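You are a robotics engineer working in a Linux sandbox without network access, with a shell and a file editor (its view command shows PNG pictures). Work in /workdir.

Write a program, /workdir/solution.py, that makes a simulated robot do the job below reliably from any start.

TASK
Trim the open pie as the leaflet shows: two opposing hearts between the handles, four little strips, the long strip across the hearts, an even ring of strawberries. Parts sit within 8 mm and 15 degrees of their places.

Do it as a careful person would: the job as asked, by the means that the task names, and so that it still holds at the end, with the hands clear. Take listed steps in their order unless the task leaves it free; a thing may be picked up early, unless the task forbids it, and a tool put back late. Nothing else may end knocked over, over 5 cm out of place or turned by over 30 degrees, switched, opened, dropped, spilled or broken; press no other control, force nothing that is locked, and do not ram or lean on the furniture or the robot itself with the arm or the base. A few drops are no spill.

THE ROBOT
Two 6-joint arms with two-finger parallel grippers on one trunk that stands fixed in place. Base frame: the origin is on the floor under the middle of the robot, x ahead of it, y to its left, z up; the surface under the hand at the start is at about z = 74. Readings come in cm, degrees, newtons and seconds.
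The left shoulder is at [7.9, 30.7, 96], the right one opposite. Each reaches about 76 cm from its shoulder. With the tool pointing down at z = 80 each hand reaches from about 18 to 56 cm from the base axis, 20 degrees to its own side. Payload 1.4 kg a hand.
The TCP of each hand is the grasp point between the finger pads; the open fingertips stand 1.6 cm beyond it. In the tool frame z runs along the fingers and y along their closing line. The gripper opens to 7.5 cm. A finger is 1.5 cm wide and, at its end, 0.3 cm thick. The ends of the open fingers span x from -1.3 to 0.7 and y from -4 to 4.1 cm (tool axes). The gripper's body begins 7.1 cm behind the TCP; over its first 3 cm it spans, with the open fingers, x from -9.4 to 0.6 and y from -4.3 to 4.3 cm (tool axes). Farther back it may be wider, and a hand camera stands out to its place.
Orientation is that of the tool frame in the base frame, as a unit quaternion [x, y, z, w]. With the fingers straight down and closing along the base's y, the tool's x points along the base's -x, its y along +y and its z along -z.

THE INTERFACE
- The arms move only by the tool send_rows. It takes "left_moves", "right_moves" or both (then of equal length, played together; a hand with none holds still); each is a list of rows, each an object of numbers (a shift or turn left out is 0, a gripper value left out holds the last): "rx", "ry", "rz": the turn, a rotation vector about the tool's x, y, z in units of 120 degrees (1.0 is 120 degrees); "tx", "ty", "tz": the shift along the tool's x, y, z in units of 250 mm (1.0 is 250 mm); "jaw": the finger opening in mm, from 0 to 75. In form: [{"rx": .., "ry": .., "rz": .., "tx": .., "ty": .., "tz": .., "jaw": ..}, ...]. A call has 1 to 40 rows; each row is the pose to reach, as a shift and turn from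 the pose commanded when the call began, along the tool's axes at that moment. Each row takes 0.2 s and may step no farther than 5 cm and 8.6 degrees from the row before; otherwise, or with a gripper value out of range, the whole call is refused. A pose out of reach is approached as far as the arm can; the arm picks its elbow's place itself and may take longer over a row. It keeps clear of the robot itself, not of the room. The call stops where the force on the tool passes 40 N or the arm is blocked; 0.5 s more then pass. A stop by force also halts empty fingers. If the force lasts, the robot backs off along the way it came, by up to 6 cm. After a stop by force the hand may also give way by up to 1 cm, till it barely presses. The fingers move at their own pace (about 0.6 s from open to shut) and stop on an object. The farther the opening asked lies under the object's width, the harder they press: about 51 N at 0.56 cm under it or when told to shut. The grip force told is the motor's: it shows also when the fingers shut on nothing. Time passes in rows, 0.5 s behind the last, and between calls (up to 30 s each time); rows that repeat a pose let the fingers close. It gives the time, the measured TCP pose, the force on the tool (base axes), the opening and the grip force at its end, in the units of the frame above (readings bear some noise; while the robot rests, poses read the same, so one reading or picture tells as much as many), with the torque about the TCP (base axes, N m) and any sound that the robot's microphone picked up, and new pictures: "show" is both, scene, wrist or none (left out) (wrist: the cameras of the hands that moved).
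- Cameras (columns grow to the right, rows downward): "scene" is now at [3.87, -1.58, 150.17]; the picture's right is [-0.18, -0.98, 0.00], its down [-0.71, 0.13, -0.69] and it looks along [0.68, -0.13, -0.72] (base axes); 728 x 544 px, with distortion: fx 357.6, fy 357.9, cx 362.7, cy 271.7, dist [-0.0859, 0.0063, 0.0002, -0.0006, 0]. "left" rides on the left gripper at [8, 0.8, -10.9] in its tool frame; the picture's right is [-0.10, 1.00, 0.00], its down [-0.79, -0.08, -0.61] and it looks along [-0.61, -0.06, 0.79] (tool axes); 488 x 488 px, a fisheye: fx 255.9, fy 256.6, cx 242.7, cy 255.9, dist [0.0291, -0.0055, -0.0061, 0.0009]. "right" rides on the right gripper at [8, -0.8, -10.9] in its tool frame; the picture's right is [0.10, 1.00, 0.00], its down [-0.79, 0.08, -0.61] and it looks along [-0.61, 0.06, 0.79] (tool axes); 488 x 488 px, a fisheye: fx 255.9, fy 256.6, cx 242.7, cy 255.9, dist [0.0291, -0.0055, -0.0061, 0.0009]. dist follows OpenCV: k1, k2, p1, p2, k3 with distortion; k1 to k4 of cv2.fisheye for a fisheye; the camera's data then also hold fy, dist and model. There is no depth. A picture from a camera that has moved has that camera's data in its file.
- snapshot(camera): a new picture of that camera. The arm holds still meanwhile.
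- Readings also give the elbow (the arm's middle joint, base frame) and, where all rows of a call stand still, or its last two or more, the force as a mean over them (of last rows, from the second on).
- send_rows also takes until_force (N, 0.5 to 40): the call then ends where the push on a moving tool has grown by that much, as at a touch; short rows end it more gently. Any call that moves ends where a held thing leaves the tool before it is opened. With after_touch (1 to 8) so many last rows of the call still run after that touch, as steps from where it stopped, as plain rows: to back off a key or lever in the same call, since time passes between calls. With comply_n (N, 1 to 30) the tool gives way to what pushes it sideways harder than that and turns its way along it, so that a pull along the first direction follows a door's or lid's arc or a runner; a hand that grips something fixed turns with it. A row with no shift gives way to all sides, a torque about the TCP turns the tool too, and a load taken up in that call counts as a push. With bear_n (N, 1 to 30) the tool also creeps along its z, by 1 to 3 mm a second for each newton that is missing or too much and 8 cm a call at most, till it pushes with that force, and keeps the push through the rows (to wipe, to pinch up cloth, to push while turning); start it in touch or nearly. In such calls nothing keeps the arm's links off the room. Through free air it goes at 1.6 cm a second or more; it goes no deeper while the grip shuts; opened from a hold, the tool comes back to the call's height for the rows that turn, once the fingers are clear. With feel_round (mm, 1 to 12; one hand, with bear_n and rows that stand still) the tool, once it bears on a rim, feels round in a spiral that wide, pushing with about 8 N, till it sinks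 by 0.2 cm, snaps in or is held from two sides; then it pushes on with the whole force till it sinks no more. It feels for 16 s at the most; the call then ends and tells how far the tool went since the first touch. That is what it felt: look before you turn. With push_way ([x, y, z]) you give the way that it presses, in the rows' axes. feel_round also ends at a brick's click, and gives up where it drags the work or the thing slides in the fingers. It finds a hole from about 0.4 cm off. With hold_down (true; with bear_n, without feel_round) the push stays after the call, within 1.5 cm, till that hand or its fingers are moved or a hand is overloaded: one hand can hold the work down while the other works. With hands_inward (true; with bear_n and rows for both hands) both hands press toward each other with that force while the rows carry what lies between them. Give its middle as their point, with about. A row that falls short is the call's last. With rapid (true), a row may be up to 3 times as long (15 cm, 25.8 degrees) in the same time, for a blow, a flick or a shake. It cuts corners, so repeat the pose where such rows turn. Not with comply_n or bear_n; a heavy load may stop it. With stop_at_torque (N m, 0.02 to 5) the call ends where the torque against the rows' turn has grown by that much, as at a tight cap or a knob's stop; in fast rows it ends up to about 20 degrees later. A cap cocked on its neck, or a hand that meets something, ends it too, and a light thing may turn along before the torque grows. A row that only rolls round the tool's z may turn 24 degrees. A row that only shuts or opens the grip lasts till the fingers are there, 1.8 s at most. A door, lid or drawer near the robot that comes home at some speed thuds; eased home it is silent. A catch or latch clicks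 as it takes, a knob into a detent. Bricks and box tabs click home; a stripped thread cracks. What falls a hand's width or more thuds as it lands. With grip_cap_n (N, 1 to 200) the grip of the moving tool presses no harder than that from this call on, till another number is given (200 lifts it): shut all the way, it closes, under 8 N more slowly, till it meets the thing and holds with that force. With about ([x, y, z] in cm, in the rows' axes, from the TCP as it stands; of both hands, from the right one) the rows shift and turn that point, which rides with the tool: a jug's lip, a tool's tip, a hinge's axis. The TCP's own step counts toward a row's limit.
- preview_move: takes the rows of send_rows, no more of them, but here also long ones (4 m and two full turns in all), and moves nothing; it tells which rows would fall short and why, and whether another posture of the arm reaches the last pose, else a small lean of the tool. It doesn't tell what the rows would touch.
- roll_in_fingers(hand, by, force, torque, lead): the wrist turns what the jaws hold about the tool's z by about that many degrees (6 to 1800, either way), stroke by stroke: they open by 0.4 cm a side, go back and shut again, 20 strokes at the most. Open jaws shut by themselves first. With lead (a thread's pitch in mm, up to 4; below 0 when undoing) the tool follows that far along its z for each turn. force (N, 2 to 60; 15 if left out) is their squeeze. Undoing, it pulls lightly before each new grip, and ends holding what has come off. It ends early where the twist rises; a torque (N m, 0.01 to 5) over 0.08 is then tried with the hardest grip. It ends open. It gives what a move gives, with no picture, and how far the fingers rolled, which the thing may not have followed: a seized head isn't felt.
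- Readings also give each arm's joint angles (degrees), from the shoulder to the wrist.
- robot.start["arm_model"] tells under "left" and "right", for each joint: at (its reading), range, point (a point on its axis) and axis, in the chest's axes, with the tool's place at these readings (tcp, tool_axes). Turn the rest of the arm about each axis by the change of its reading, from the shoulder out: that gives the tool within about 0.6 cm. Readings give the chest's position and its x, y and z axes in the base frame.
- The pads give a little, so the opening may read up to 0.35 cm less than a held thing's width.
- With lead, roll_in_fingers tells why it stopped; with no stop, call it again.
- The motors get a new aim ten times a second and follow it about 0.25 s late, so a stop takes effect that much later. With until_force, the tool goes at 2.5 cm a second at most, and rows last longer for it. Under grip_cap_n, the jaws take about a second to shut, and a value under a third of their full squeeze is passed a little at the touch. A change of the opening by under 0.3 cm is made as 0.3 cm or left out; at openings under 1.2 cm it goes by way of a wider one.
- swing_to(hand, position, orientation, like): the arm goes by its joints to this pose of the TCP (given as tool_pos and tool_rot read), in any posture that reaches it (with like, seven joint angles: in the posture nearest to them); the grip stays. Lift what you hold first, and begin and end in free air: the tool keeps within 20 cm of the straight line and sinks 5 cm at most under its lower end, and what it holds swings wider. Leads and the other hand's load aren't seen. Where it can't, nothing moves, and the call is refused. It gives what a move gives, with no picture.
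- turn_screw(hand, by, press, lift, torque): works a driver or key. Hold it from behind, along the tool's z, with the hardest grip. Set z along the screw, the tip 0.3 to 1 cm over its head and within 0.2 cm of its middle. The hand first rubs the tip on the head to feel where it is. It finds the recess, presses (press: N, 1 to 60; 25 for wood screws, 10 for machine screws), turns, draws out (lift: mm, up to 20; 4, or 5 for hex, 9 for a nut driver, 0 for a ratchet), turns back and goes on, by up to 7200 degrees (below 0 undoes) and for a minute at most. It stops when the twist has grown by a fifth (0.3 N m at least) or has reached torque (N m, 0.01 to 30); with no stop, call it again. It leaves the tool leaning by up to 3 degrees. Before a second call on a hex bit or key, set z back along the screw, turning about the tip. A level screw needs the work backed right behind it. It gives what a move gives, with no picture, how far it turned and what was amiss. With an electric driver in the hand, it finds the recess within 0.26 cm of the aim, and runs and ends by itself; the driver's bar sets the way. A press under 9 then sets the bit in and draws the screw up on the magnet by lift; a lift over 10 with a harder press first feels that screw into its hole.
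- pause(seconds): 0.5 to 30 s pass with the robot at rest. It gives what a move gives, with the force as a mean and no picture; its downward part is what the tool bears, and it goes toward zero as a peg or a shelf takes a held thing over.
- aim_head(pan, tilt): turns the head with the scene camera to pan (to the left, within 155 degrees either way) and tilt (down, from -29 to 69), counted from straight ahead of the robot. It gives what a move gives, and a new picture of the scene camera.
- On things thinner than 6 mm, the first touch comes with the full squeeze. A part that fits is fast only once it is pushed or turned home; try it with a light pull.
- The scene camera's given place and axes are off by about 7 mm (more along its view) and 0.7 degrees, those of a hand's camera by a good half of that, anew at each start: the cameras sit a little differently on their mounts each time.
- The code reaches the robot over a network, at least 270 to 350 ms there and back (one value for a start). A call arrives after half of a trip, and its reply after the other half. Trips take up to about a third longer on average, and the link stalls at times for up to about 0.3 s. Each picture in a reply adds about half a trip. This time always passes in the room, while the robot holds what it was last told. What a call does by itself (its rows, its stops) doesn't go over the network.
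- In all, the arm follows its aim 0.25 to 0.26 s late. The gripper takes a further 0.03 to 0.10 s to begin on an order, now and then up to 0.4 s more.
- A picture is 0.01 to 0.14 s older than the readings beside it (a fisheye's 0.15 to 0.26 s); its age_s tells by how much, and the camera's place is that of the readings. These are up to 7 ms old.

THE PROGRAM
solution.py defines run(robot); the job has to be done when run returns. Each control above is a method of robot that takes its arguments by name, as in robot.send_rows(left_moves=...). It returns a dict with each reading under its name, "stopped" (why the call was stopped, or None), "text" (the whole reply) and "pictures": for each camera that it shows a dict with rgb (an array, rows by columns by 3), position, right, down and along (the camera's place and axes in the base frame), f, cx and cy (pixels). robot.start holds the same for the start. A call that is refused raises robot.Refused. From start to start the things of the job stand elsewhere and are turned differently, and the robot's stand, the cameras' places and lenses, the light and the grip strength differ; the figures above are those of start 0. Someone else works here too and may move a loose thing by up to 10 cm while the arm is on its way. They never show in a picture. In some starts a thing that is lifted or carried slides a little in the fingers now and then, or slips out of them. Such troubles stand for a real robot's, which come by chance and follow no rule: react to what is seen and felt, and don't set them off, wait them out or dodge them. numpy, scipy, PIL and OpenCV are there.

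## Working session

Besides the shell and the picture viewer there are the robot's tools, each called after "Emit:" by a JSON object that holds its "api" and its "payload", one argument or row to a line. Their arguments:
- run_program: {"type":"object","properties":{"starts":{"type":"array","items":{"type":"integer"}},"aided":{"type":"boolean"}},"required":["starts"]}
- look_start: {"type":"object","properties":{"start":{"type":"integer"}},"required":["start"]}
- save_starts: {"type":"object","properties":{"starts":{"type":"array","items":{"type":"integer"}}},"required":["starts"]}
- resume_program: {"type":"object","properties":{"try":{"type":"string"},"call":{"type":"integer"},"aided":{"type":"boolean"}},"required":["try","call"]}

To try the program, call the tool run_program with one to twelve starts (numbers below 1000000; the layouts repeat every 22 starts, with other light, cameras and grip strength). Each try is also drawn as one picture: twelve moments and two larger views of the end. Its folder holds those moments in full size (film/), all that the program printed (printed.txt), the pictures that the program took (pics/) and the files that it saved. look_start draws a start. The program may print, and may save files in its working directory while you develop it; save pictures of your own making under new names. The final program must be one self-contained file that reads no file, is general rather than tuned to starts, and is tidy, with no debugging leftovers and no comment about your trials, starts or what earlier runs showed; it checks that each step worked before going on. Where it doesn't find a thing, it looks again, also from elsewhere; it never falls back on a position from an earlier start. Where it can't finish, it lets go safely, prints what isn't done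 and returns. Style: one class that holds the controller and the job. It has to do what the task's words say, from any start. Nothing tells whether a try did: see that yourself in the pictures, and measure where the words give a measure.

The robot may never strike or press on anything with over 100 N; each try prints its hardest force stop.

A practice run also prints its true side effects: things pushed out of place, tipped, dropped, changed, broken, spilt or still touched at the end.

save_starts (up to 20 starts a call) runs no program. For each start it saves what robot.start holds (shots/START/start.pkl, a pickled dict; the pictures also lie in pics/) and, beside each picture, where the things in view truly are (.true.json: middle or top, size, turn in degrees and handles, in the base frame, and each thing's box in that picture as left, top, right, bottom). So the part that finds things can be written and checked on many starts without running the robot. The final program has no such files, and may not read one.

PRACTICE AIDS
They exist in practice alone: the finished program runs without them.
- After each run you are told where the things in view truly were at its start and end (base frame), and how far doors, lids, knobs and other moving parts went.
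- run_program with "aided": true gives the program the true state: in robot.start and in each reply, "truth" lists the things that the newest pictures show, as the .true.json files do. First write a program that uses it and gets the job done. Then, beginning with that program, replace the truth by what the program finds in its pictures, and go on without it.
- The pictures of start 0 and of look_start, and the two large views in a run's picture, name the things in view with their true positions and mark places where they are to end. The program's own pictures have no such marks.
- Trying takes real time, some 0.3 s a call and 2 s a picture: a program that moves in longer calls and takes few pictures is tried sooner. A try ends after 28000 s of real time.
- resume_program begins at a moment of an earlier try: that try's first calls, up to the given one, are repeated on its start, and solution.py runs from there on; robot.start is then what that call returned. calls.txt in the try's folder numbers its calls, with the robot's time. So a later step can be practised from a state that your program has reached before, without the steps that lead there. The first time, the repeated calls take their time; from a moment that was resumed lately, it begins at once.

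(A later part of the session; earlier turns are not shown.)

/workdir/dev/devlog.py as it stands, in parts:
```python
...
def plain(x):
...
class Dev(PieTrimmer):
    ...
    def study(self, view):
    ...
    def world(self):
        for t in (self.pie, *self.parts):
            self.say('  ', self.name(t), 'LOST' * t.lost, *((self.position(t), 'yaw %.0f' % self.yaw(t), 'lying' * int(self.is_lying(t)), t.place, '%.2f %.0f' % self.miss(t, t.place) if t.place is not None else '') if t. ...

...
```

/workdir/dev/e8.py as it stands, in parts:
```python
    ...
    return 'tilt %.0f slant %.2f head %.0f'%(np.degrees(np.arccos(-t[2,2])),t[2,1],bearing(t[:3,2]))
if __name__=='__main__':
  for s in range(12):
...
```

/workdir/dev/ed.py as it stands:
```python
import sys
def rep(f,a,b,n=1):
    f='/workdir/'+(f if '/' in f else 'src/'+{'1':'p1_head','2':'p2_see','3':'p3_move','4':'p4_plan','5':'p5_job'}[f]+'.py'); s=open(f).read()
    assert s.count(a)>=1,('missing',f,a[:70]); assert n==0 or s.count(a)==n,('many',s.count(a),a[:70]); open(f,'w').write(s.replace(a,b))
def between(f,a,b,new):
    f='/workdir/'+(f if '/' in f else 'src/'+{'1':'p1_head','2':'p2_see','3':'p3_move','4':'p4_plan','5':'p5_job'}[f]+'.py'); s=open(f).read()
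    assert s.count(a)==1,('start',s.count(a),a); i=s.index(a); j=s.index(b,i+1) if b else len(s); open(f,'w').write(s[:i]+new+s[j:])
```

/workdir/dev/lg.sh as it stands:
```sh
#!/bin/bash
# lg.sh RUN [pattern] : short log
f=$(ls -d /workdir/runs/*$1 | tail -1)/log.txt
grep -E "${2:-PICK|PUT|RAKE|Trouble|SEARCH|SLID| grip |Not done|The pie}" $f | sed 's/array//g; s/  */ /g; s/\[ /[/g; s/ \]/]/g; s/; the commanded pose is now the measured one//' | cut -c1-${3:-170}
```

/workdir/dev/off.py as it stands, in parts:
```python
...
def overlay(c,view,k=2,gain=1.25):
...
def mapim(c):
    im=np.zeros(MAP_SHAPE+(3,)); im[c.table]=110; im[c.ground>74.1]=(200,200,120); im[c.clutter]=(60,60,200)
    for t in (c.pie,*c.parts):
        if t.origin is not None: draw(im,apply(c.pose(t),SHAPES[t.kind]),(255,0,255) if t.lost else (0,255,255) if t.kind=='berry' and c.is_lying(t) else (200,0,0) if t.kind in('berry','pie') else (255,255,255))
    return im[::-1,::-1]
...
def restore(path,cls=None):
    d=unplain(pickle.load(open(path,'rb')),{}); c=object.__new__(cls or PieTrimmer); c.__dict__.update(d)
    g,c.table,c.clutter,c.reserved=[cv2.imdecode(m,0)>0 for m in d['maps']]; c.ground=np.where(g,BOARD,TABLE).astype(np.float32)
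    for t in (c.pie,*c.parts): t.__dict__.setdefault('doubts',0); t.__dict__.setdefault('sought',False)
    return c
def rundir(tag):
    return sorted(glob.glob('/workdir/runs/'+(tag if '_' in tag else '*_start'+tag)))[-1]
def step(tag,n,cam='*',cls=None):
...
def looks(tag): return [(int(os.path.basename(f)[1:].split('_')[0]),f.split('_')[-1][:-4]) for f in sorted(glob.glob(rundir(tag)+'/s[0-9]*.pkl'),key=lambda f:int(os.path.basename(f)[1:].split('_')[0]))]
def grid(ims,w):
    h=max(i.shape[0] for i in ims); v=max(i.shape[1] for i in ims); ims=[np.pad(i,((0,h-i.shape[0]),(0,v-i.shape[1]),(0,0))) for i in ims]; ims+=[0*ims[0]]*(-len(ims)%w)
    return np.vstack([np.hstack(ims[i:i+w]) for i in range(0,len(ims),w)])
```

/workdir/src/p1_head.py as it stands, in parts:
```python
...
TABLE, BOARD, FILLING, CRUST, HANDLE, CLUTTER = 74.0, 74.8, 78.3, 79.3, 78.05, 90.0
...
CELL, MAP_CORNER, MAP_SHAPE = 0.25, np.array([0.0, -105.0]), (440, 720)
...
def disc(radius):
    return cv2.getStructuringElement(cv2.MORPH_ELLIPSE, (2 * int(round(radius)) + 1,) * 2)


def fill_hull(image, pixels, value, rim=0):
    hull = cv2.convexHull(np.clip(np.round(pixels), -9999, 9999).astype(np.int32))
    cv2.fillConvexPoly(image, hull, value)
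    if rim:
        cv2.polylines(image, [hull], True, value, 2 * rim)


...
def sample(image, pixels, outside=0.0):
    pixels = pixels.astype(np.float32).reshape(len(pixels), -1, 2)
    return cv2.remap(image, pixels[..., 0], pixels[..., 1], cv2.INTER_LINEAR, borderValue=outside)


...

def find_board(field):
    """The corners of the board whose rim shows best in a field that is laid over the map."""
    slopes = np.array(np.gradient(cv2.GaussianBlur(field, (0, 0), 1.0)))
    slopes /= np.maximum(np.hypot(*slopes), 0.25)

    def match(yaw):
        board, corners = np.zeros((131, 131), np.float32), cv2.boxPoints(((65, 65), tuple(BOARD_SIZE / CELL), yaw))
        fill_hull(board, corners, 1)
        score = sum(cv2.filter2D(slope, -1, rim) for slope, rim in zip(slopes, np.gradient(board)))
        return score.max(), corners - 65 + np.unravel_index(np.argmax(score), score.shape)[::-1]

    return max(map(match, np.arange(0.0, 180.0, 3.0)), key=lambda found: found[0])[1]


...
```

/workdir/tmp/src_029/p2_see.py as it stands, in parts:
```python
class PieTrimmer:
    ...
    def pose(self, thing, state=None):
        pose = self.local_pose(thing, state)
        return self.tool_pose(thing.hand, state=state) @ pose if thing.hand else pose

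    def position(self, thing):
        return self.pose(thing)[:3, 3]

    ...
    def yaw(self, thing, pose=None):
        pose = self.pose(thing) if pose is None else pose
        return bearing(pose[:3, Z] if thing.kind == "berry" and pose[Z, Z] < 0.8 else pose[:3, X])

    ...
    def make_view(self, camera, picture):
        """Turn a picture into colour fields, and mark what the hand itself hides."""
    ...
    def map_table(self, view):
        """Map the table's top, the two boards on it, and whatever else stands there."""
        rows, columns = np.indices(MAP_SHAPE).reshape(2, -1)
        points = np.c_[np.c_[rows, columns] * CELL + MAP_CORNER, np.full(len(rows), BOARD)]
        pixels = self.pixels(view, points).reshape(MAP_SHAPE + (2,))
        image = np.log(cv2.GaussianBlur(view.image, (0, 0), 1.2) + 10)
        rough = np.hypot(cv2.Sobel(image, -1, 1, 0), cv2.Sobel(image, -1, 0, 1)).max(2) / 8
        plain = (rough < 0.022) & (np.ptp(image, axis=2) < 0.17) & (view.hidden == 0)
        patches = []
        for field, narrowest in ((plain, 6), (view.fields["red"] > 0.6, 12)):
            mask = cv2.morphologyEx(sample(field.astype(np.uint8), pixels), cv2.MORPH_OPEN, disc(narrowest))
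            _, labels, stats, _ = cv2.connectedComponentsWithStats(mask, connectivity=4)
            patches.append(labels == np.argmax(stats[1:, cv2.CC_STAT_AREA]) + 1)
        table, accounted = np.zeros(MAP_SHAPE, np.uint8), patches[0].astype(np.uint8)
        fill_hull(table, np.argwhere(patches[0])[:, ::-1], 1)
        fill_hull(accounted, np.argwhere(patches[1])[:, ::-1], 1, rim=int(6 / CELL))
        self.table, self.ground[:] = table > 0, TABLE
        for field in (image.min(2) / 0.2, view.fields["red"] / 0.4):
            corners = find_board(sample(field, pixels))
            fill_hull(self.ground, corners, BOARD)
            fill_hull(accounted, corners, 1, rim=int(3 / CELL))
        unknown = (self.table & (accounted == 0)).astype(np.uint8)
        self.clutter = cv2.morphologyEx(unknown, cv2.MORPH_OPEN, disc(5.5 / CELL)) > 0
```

```bash
cd /workdir && for s in 4 7 9 10; do echo == $s; dev/lg.sh 036_start$s "SLID" 100 | awk 'NR<=4'; grep "   pie " runs/036_start$s/log.txt | tail -1; done; cat dev/off.py
```

```text
== 4
 62 175.2 SLIDE 19.0 [60.74 -14.24 74.01] 89.46958273572795
 91 257.0 SLIDE 8.0 [49.21 -14.12 74.01] 89.42121772335258
106 303.8 SLIDE 10.0 [51.88 -14.68 74.01] 93.9220569067043
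119 349.1 SLIDE 10.0 [51.9 -14.68 74.01] 93.99793246153536
895 2200.9    pie  [ 51.89 -14.72  74.  ] yaw 82  None 
== 7
 19 84.2 SLIDE 21.0 [62.64 -10.04 74.02] 90.02536809563989
 50 169.8 SLIDE 4.0 [45.86 -10.02 74.03] 89.9436198718244
 65 216.2 SLIDE 8.0 [49.02 -10.75 74.03] 100.29359827443092
 78 260.2 SLIDE 8.0 [49.04 -10.74 74.03] 100.05324533377468
840 2201.1    pie  [ 49.11 -10.58  74.04] yaw 81  None 
== 9
 51 154.2 SLIDE 20.0 [61.29 -14.7 74.02] 89.49900473866468
 82 234.3 SLIDE 7.0 [48.46 -14.58 74.03] 89.43962156220397
 97 279.9 SLIDE 10.0 [51.33 -15.08 74.03] 91.7962849838196
110 323.7 SLIDE 10.0 [51.3 -15.22 74.03] 91.9499391169338
982 2202.2    pie  [ 51.2  -15.24  74.04] yaw 84  None 
== 10
 69 200.9 SLIDE 25.0 [66.29 -10.87 74.01] 89.10538984423947
 98 275.2 SLIDE 18.0 [59.78 -10.77 74.02] 89.06942012680354
115 327.4 SLIDE 20.0 [61.61 -10.96 74.02] 95.5014020833628
130 377.6 SLIDE 20.0 [61.6 -10.95 74.02] 95.5226042806202
798 2069.9    pie  [ 61.77 -10.94  74.04] yaw 86  None 
import sys,pickle,time,json,glob,os; sys.path.insert(0,'/workdir/dev')
import lib
exec(''.join(open(f).read() for f in sorted(glob.glob('/workdir/src/p?_*.py')))+'\nVERBOSE,STOP=False,""\n'+open('/workdir/dev/devlog.py').read())
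def overlay(c,view,k=2,gain=1.25):
    im=cv2.resize(np.ascontiguousarray(view.lens['rgb']),None,fx=k,fy=k,interpolation=cv2.INTER_CUBIC).astype(float)*gain
    im[cv2.resize(view.hidden,None,fx=k,fy=k,interpolation=0)>0]+=[0,0,40]
    cam=c.camera_pose(view); L=[t for t in (c.pie,*c.parts) if t.origin is not None]
    if view.camera!='scene': L.append(Record(kind='fingers',origin=np.eye(4),hand=view.camera,seen=c.looks,lost=False))
    for t in L:
        rel=inverse(cam)@c.pose(t)
        if unit(rel[:3,3])[2]<.2: continue
        col=(0,255,0) if t.seen==c.looks else (255,0,255) if t.lost else (255,255,0)
        if t.kind=='berry' and c.is_lying(t) and t.seen==c.looks: col=(0,255,255)
        for P,N,*_ in c.edges_of(view,t,inverse(rel)[:3,3]):
            for u,v in (project(view.lens,apply(rel,P))+.5)*k:
                if 0<=u<im.shape[1]-1 and 0<=v<im.shape[0]-1: im[int(v):int(v)+1+(k>1),int(u):int(u)+1+(k>1)]=col
    return im if view.camera=='scene' else im[::-1,::-1]
def mapim(c):
    im=np.zeros(MAP_SHAPE+(3,)); im[c.table]=110; im[c.ground>74.1]=(200,200,120); im[c.clutter]=(60,60,200)
    for t in (c.pie,*c.parts):
        if t.origin is not None: draw(im,apply(c.pose(t),SHAPES[t.kind]),(255,0,255) if t.lost else (0,255,255) if t.kind=='berry' and c.is_lying(t) else (200,0,0) if t.kind in('berry','pie') else (255,255,255))
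    return im[::-1,::-1]
def unplain(x,memo):
    if isinstance(x,dict):
        if '__rec__' in x:
            if x['__rec__'] not in memo: memo[x['__rec__']]=Record(**{k:unplain(v,memo) for k,v in x.items() if k!='__rec__'})
            return memo[x['__rec__']]
        return {k:unplain(v,memo) for k,v in x.items()}
    if isinstance(x,list): return [unplain(v,memo) for v in x]
    return x
def restore(path,cls=None):
    d=unplain(pickle.load(open(path,'rb')),{}); c=object.__new__(cls or PieTrimmer); c.__dict__.update(d)
    g,c.table,c.clutter,c.reserved=[cv2.imdecode(m,0)>0 for m in d['maps']]; c.ground=np.where(g,BOARD,TABLE).astype(np.float32)
    for t in (c.pie,*c.parts): t.__dict__.setdefault('doubts',0); t.__dict__.setdefault('sought',False)
    return c
def rundir(tag):
    return sorted(glob.glob('/workdir/runs/'+(tag if '_' in tag else '*_start'+tag)))[-1]
def step(tag,n,cam='*',cls=None):
    "controller before the study of call n, and its view"
    d=rundir(tag); f=glob.glob('%s/s%03d_%s.pkl'%(d,n,cam))[0]; cam=f.split('_')[-1][:-4]; c=restore(f,cls); p=c.reading['pictures'][cam]
    best=None
    for g in glob.glob('%s/pics/*_%s.json'%(d,cam)):
        j=json.load(open(g)); e=length(np.array(j['position'])-p['position'])+length(np.array(j['along'])-p['along'])+abs(j['age_s']-p['age_s'])
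        if best is None or e<best[0]: best=e,g
    p['rgb']=cv2.imread(best[1][:-4]+'png')[:,:,::-1].copy()
    return c,c.make_view(cam,p)
def looks(tag): return [(int(os.path.basename(f)[1:].split('_')[0]),f.split('_')[-1][:-4]) for f in sorted(glob.glob(rundir(tag)+'/s[0-9]*.pkl'),key=lambda f:int(os.path.basename(f)[1:].split('_')[0]))]
def grid(ims,w):
    h=max(i.shape[0] for i in ims); v=max(i.shape[1] for i in ims); ims=[np.pad(i,((0,h-i.shape[0]),(0,v-i.shape[1]),(0,0))) for i in ims]; ims+=[0*ims[0]]*(-len(ims)%w)
    return np.vstack([np.hstack(ims[i:i+w]) for i in range(0,len(ims),w)])
```

```bash
cd /workdir && cat dev/show.py; head -40 runs/036_start5/log.txt | cut -c1-200; python - <<'E'
import sys; sys.path.insert(0,'/workdir/dev')
from off import *
L=looks('036_start5'); print(L[:16])
c,v=step('036_start5',L[0][0])
c2=restore(rundir('036_start5')+'/world.pkl')
im=overlay(c2,v,1,1.0); m=mapim(c2)
cv2.imwrite('/workdir/tmp/a.png',grid([im,m],2)[:,:,::-1].clip(0,255).astype(np.uint8))
E
```

```text
from off import *
# show.py RUN k n1 n2 ... : redo the study of these calls and draw the overlays (k: zoom; negative: crop round the fingers)
k=int(sys.argv[2]); ims=[]
for n in sys.argv[3:]:
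    c,v=step(sys.argv[1],int(n.rstrip('lr')),{'l':'left','r':'right'}.get(n[-1],'*')); c.study(v); im=overlay(c,v,abs(k))
    if k<0 and v.camera!='scene': im=im[150*-k:370*-k,135*-k:355*-k]
    im=np.ascontiguousarray(im); cv2.putText(im,n,(5,20),0,.7,(255,255,0),2); ims.append(im)
lib.save('a',grid(ims,max(1,min(len(ims),2000//ims[0].shape[1]))))
  3   5.6    look scene  2.7s cam [ 0.11  0.64 -0.85  0.56 -0.29  0.39] seen 11 pie +pie +heart0 +heart1 +little_strip2 +little_strip3 +little_strip4 +little_strip5 +long_strip6 +berry7 +berry8 +berry
  5  23.4    look left  0.3s cam [ 0.13 -0.37 -1.09  1.06  0.46 -1.19] seen 2 pie
  6  28.6    look left  0.2s cam [-0.36  0.49  0.22 -1.24  0.89 -0.82] seen 7 
  7  34.1    look left  0.4s cam [ 0.1  -0.1   0.04 -0.07 -0.14 -0.07] seen 10  +berry11
  8  37.8    look left  0.1s cam [-0.1   0.05  0.16 -0.36 -0.14  0.06] seen 11 
  9  41.4    look left  0.1s cam [ 0.08 -0.14 -0.09  0.06  0.03 -0.14] seen 7 pie
 12  55.1    look right  0.5s cam [ 0.32 -0.77 -0.32 -3.48  1.24  1.75] seen 0 pie
 13  60.9    look right  0.1s cam [ 0.55  0.01 -0.37 -0.42 -0.13  0.12] seen 4 pie
 15  69.7    look right  0.1s cam [ 0.06  0.26  0.08  0.11  0.39 -0.28] seen 7 pie
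 16  74.4    look right  0.2s cam [-0.02 -0.   -0.    0.05 -0.1   0.08] seen 0  -berry11
 17  80.0    look right  0.1s cam [-0.01  0.18 -0.14  0.19 -0.07 -0.02] seen 8 
 19  86.3    look scene  0.8s cam [ 0.03  0.03  0.03  0.01 -0.03  0.  ] seen 11 pie
 19  86.3    pie  [ 55.98 -29.21  74.01] yaw 90  None 
 19  86.3    heart0  [48.48  8.43 75.19] yaw 11  None 
 19  86.3    heart1  [44.49 -0.11 75.25] yaw 46  None 
 19  86.3    little_strip2  [39.28 12.67 75.18] yaw -13  None 
 19  86.3    little_strip3  [38.51  7.99 75.18] yaw 175  None 
 19  86.3    little_strip4  [37.75  3.31 75.21] yaw 167  None 
 19  86.3    little_strip5  [36.98 -1.35 75.22] yaw -6  None 
 19  86.3    long_strip6  [38.56 -8.54 75.2 ] yaw 167  None 
 19  86.3    berry7  [ 24.74 -58.62  75.67] yaw -0  None 
 19  86.3    berry8  [ 26.38 -45.43  75.67] yaw 0  None 
 19  86.3    berry9  [ 37.59 -38.49  75.67] yaw -0  None 
 19  86.3    berry10  [ 42.77 -64.94  76.53] yaw -0  None 
 19  86.3    berry11 LOST [79.59 -6.04 75.21] yaw 21 lying None 
 19  86.3    berry12 LOST
 19  86.3    berry13 LOST
 19  86.3    berry14 LOST
 19  86.3    berry15 LOST
 19  86.3    berry16 LOST
 19  86.3 SEARCH berry11 berry12 berry13 berry14 berry15 berry16
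 21 100.5    look right  0.3s cam [-0.01 -0.06  0.01  0.01  0.02  0.02] seen 0 
 24 111.7    look scene  0.8s cam [0.02 0.03 0.02 0.04 0.03 0.09] seen 12 pie +berry11
 25 114.4    look scene  0.7s cam [ 0.33  0.03 -0.02 -0.09 -0.09 -0.04] seen 12 pie
 26 117.3    look scene  0.4s cam [ 0.02 -0.2   0.06  0.13 -0.14 -0.26] seen 9 pie
 27 121.7    look right  0.1s cam [-0.15  0.05  0.16  0.13  0.06  0.09] seen 4 pie
 28 125.8    look right  0.1s cam [ 0.02  0.06 -0.06 -0.01  0.16 -0.03] seen 7 pie
 29 129.2    look right  0.5s cam [-0.03 -0.07 -0.06  0.25 -0.22 -0.01] seen 0 pie
 30 133.9    look right  0.2s cam [ 0.01 -0.04 -0.03 -0.02  0.17 -0.12] seen 7 pie
 31 137.3    look right  0.2s cam [-0.   -0.07 -0.07  0.29  0.1   0.07] seen 2 pie
[(3, 'scene'), (5, 'left'), (6, 'left'), (7, 'left'), (8, 'left'), (9, 'left'), (12, 'right'), (13, 'right'), (15, 'right'), (16, 'right'), (17, 'right'), (19, 'scene'), (21, 'right'), (24, 'scene'), (25, 'scene'), (26, 'scene')]
```

View /workdir/tmp/a.png

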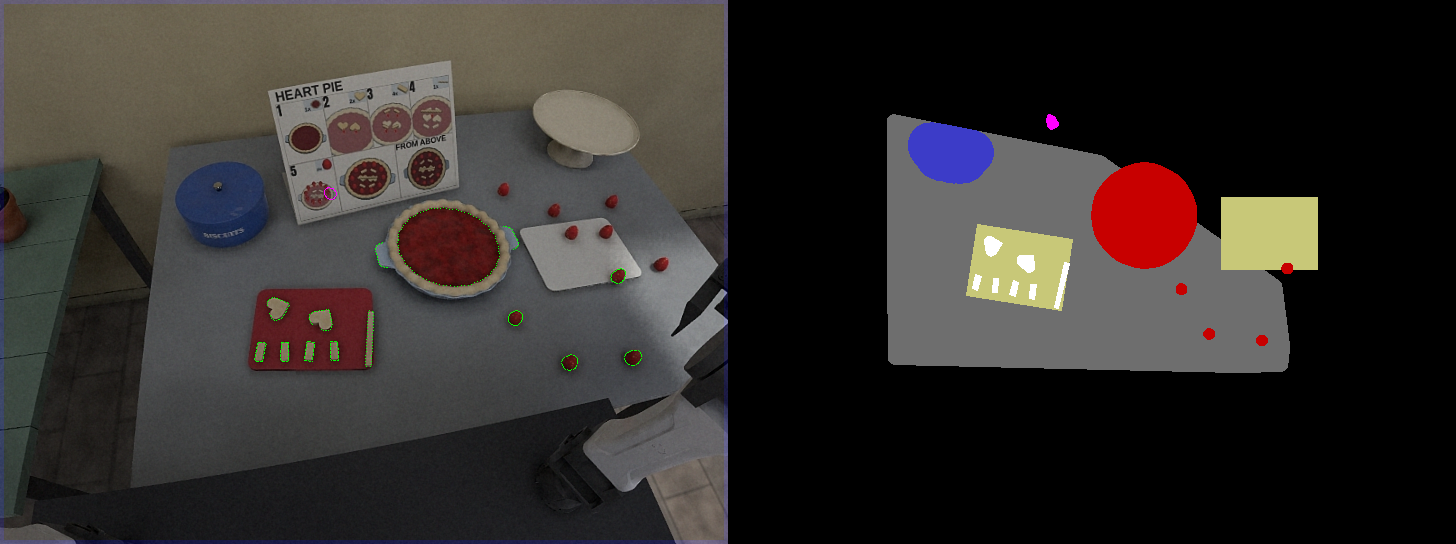

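```bash
cd /workdir && ls shots | wc -l && cat > dev/tm.py <<'E'
import sys; sys.path.insert(0,'/workdir/dev')
from off import *
class R: pass
def load(s):
    r=R(); r.start=pickle.load(open('/workdir/shots/%d/start.pkl'%s,'rb')); c=PieTrimmer(r); return c,c.make_view('scene',r.start['pictures']['scene'])
if __name__=='__main__':
    S=[int(x) for x in sys.argv[1:]]
    ims=[]
    for s in S:
        c,v=load(s)
        rows, columns = np.indices(MAP_SHAPE).reshape(2, -1)
        points = np.c_[np.c_[rows, columns] * CELL + MAP_CORNER, np.full(len(rows), BOARD)]
        pixels = c.pixels(v, points).reshape(MAP_SHAPE + (2,))
        im=np.clip(sample(v.image,pixels)*1.2,0,255).astype(np.uint8)
        c.map_table(v)
        for m,col in ((c.table,(0,255,0)),(c.clutter,(0,0,255)),(c.ground>74.1,(255,255,0))):
            cv2.drawContours(im,cv2.findContours(m.astype(np.uint8),cv2.RETR_LIST,cv2.CHAIN_APPROX_NONE)[0],-1,col,2)
        im=np.ascontiguousarray(cv2.resize(im[::-1,::-1],None,fx=.55,fy=.55,interpolation=cv2.INTER_AREA)); cv2.putText(im,str(s),(5,20),0,.6,(255,255,0),2); ims.append(im)
    cv2.imwrite('/workdir/tmp/a.png',grid(ims,5)[:,:,::-1])
E
ls shots | sort -n | tr '\n' ' '; python dev/tm.py $(ls shots | sort -n | head -25)
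```

```text
40
0 1 2 3 4 5 6 7 8 9 10 11 12 13 14 15 16 17 18 19 20 21 22 23 24 25 26 27 28 29 30 31 32 33 34 35 36 37 38 39 
```

View /workdir/tmp/a.png

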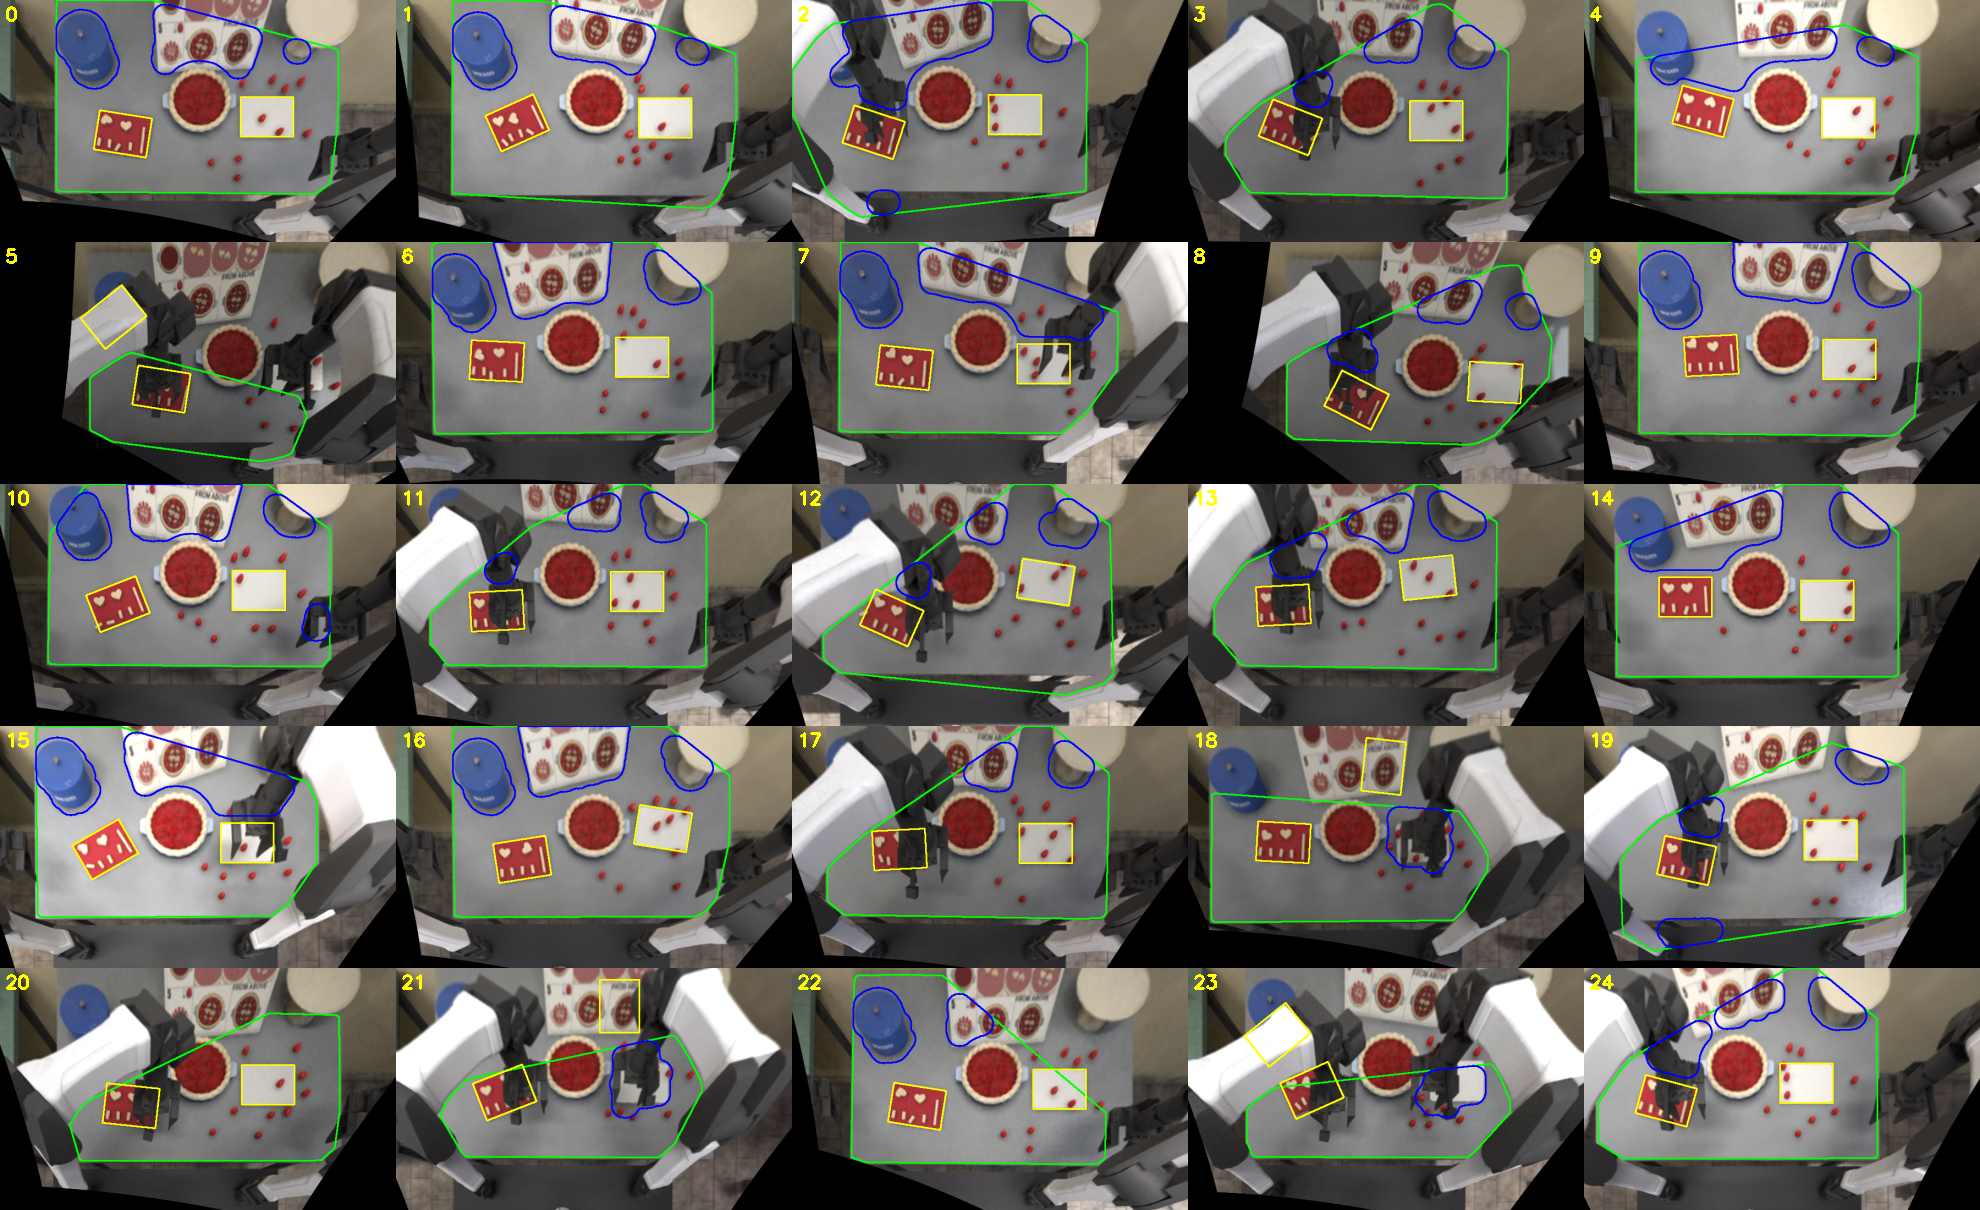

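```bash
cd /workdir && cat > tmp/e4.py <<'E'
import sys; sys.path.insert(0,'/workdir/dev')
from ed import *
between('2','        patches = []\n','        self.table, self.ground[:] =','''        bare = patches_of(sample(plain.astype(np.uint8), pixels), 1.5)
        brightness, (rows, columns) = sample(image[..., 1], pixels), np.nonzero(bare[0])
        accounted = np.any([patch for patch in bare if np.median(brightness[patch] - brightness[bare[0]].mean()) > -0.45
                            and rows.mean() <= np.nonzero(patch)[0].mean()
                            and columns.min() - 10 / CELL < np.nonzero(patch)[1].mean() < columns.max() + 10 / CELL],
                           0).astype(np.uint8)
        table, filling = np.zeros_like(accounted), patches_of(sample(view.fields["red"], pixels) > 0.6, 3.0)[0]
        fill_hull(table, np.argwhere(accounted)[:, ::-1], 1)
        fill_hull(accounted, np.argwhere(filling)[:, ::-1], 1, rim=int(6 / CELL))
''')
rep('1','def find_board(','''def patches_of(mask, radius):
    """The sizeable patches of a mask on the map in which a disc of this radius can move, the largest first."""
    labels, _ = ndimage.label(cv2.morphologyEx(mask.astype(np.uint8), cv2.MORPH_OPEN, disc(radius / CELL)))
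    areas = np.bincount(labels.ravel())[1:] * CELL ** 2
    return [labels == 1 + k for k in np.argsort(-areas) if areas[k] > 70.0]


def find_board(''')
E
python tmp/e4.py && cat > dev/tm.py <<'E'
import sys; sys.path.insert(0,'/workdir/dev')
from off import *
class R: pass
def load(s):
    if '_' in s: return step(s,looks(s)[0][0])
    r=R(); r.start=pickle.load(open('/workdir/shots/%s/start.pkl'%s,'rb')); c=PieTrimmer(r); return c,c.make_view('scene',r.start['pictures']['scene'])
if __name__=='__main__':
    ims=[]
    for s in sys.argv[1:]:
        c,v=load(s)
        rows, columns = np.indices(MAP_SHAPE).reshape(2, -1)
        points = np.c_[np.c_[rows, columns] * CELL + MAP_CORNER, np.full(len(rows), BOARD)]
        pixels = c.pixels(v, points).reshape(MAP_SHAPE + (2,))
        im=np.clip(sample(v.image,pixels)*1.2,0,255).astype(np.uint8)
        c.map_table(v)
        for m,col in ((c.table,(0,255,0)),(c.clutter,(0,0,255)),(c.ground>74.1,(255,255,0))):
            cv2.drawContours(im,cv2.findContours(m.astype(np.uint8),cv2.RETR_LIST,cv2.CHAIN_APPROX_NONE)[0],-1,col,2)
        im=np.ascontiguousarray(cv2.resize(im[::-1,::-1],None,fx=.55,fy=.55,interpolation=cv2.INTER_AREA)); cv2.putText(im,str(s),(5,20),0,.6,(255,255,0),2); ims.append(im)
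    cv2.imwrite('/workdir/tmp/a.png',grid(ims,5)[:,:,::-1])
E
ls runs | awk -F_ '{print $2}' | sort | uniq -c | tr '\n' ' '; python dev/tm.py $(for i in 0 1 2 3 4 5 6 7 8 9 10 11; do echo 036_start$i; done) 4 14 16 22 26 27 28 29 31 32 36 38 39
```

```text
     20 start0      14 start1       7 start10      10 start11       1 start12       2 start13       1 start14       2 start16      17 start2       1 start20      19 start3       1 start31       1 start38      12 start4      12 start5      11 start6      15 start7      11 start8      11 start9 
```

View /workdir/tmp/a.png

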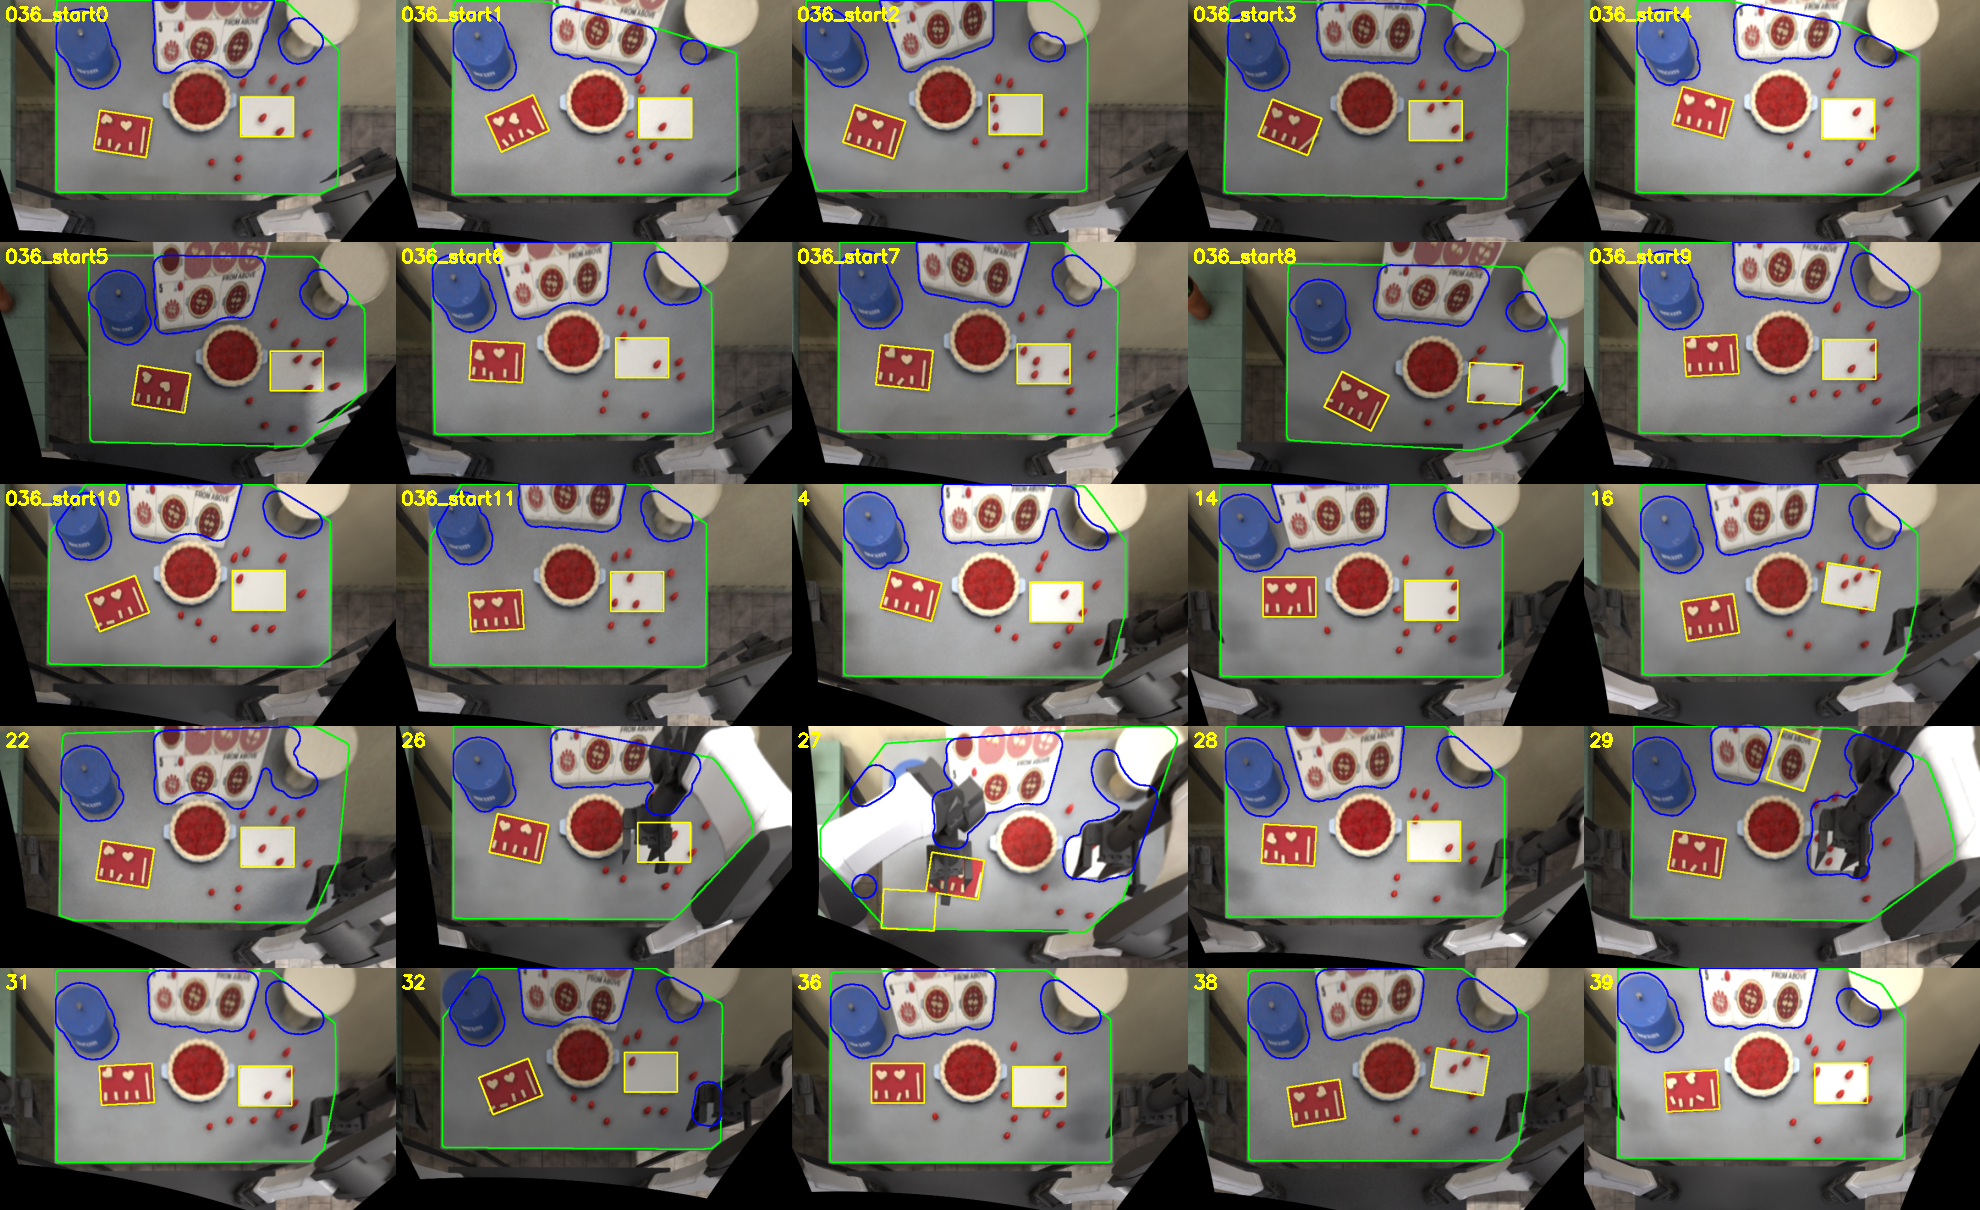

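```bash
cd /workdir/dev && python - <<'E'
from off import *
ims=[]
for n in (78,80,87,92):
    c,v=step('036_start0',n); b=c.pose(c.pie); c.study(v); print(n,c.position(c.pie),c.yaw(c.pie),np.sqrt(np.diag(c.spread)[c.pie.slots]))
    ims.append(overlay(c,v,1))
cv2.imwrite('/workdir/tmp/a.png',grid(ims,4)[:,:,::-1].clip(0,255).astype(np.uint8))
E
sed -n '/ 41 129.6 SLIDE/,/ 71 207/p' ../runs/036_start0/log.txt | grep loaded | sed 's/array//g; s/  */ /g' | cut -c1-190
```

```text
78 [ 51.3  -15.34  74.02] 93.69161971745181 [0.17 0.14 0.02 0.02 0.02 1.25]
80 [ 51.33 -15.34  74.02] 94.17244653464009 [0.14 0.13 0.02 0.02 0.02 0.8 ]
87 [ 51.35 -15.34  74.02] 94.26132279724621 [0.14 0.13 0.02 0.02 0.02 0.65]
92 [ 51.34 -15.34  74.02] 94.35958610607723 [0.14 0.13 0.02 0.02 0.02 0.59]
 55 171.2 loaded (([66.03, -0.52, 78.38]), ([-0.5, -0.8, 0.5, 0.8, -0.2, -0.4]), ([0., 0., 0.])) (([ 65.96, -29.28, 77.94]), ([ 0.1, -0.9, 0.6, 0.8, 0.4, 0.3]), ([0., 0., 0.]))
 56 173.2 loaded (([65.71, -0.56, 78.45]), ([-0.8, -0.5, 0.5, 2.4, 0.5, -0.5]), ([-1.5, 0. , 0. ])) (([ 65.8 , -29.35, 78. ]), ([ 0.1, -0.7, 1.2, 3.6, 0.1, 0.1]), ([-1.8, 0. , 0. ]))
 57 175.3 loaded (([65.52, -0.48, 78.54]), ([-1.2, -0.1, 0.5, 4.1, 1.5, -0.6]), ([-3.2, 0. , 0. ])) (([ 65.63, -29.32, 78.06]), ([ 0.1, 0. , 0.8, 6.2, -0.6, 0.1]), ([-3.8, 0. , 0. ]))
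 58 177.4 loaded (([65.36, -0.59, 78.62]), ([-1.6, 0. , 1.3, 4.9, 2.7, -0.6]), ([-4.9, 0. , -0.1])) (([ 65.4 , -29.29, 78. ]), ([ 0.1, 0.2, 1.5, 7.5, -0.5, 0. ]), ([-5.8, 0.1, 0. ]))
 59 179.4 loaded (([64.92, -0.74, 78.63]), ([-1.9, 0.7, 1.2, 6. , 3. , -0.8]), ([-6.7, 0.1, -0.3])) (([ 64.96, -29.32, 78.03]), ([ 0. , 0.6, 2. , 8.3, -0.6, -0. ]), ([-7.6, 0.1, 0. ]))
 60 181.4 loaded (([64.49, -0.78, 78.81]), ([-2.1, 1. , 1.3, 6.6, 2.7, -1.3]), ([-7.7, 0.1, -0.3])) (([ 64.41, -29.35, 78.08]), ([ 0. , 0.9, 2.4, 8.1, -0.8, -0.1]), ([-8.8, 0.1, 0. ]))
 61 183.5 loaded (([63.72, -0.92, 78.87]), ([-2.2, 1.5, 1.5, 7.7, 3.3, -1.2]), ([-8.9, 0.1, -0.6])) (([ 63.7 , -29.36, 78.21]), ([ 0.1, 1.3, 2.6, 8.9, -0.8, -0.1]), ([-9.9, 0.1, 0. ]))
 62 185.8 loaded (([62.52, -1.01, 78.92]), ([-2.3, 1.4, 2.3, 7.4, 3.7, -1.3]), ([-9.5, 0.1, -0.8])) (([ 62.33, -29.41, 78.32]), ([ 0.2, 1.8, 2.2, 9.5, -0.9, -0.1]), ([-10.5, 0.1, 0. ]))
 63 188.2 loaded (([60.72, -1.19, 78.94]), ([-2.3, 1.6, 2.2, 8.6, 4.1, -1.4]), ([-10.3, 0.1, -0.8])) (([ 60.44, -29.5 , 78.31]), ([ 0.3, 1.7, 2.8, 9. , -1.2, 0.1]), ([-10.5, 0.1, -0.2]))
 64 190.8 loaded (([58.83, -1.3 , 79.06]), ([-2.3, 1.8, 2.1, 8.8, 4.1, -1.3]), ([-10.5, 0.1, -0.9])) (([ 58.68, -29.54, 78.46]), ([ 0.4, 1.9, 2.9, 9.1, -1.3, 0.4]), ([-10.5, 0.1, -0.1]))
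 65 193.2 loaded (([56.99, -1.32, 79.09]), ([-2.3, 1.9, 2.1, 9.4, 4. , -1.3]), ([-10.5, 0.1, -1.1])) (([ 56.97, -29.57, 78.47]), ([ 0.7, 2.1, 2.7, 10. , -1.4, 0.4]), ([-10.5, 0.1, -0.4]))
 66 195.7 loaded (([55.3 , -1.43, 79.3 ]), ([-2.2, 1.9, 2.2, 9.9, 4.5, -1.2]), ([-10.5, 0.1, -1.2])) (([ 55.31, -29.62, 78.54]), ([ 0.7, 2. , 3.3, 9.4, -1.6, 0.4]), ([-10.5, 0.1, -0.5]))
 67 198.2 loaded (([52.76, -1.9 , 79.45]), ([-1.5, 2.9, 2.5, 8. , 3.8, -1.1]), ([-10.5, 0.1, -1.6])) (([ 54.17, -29.74, 78.65]), ([ 0.8, 1.8, 3.3, 11.1, -2. , 0.6]), ([-10.5, 0.1, -0.6]))
```

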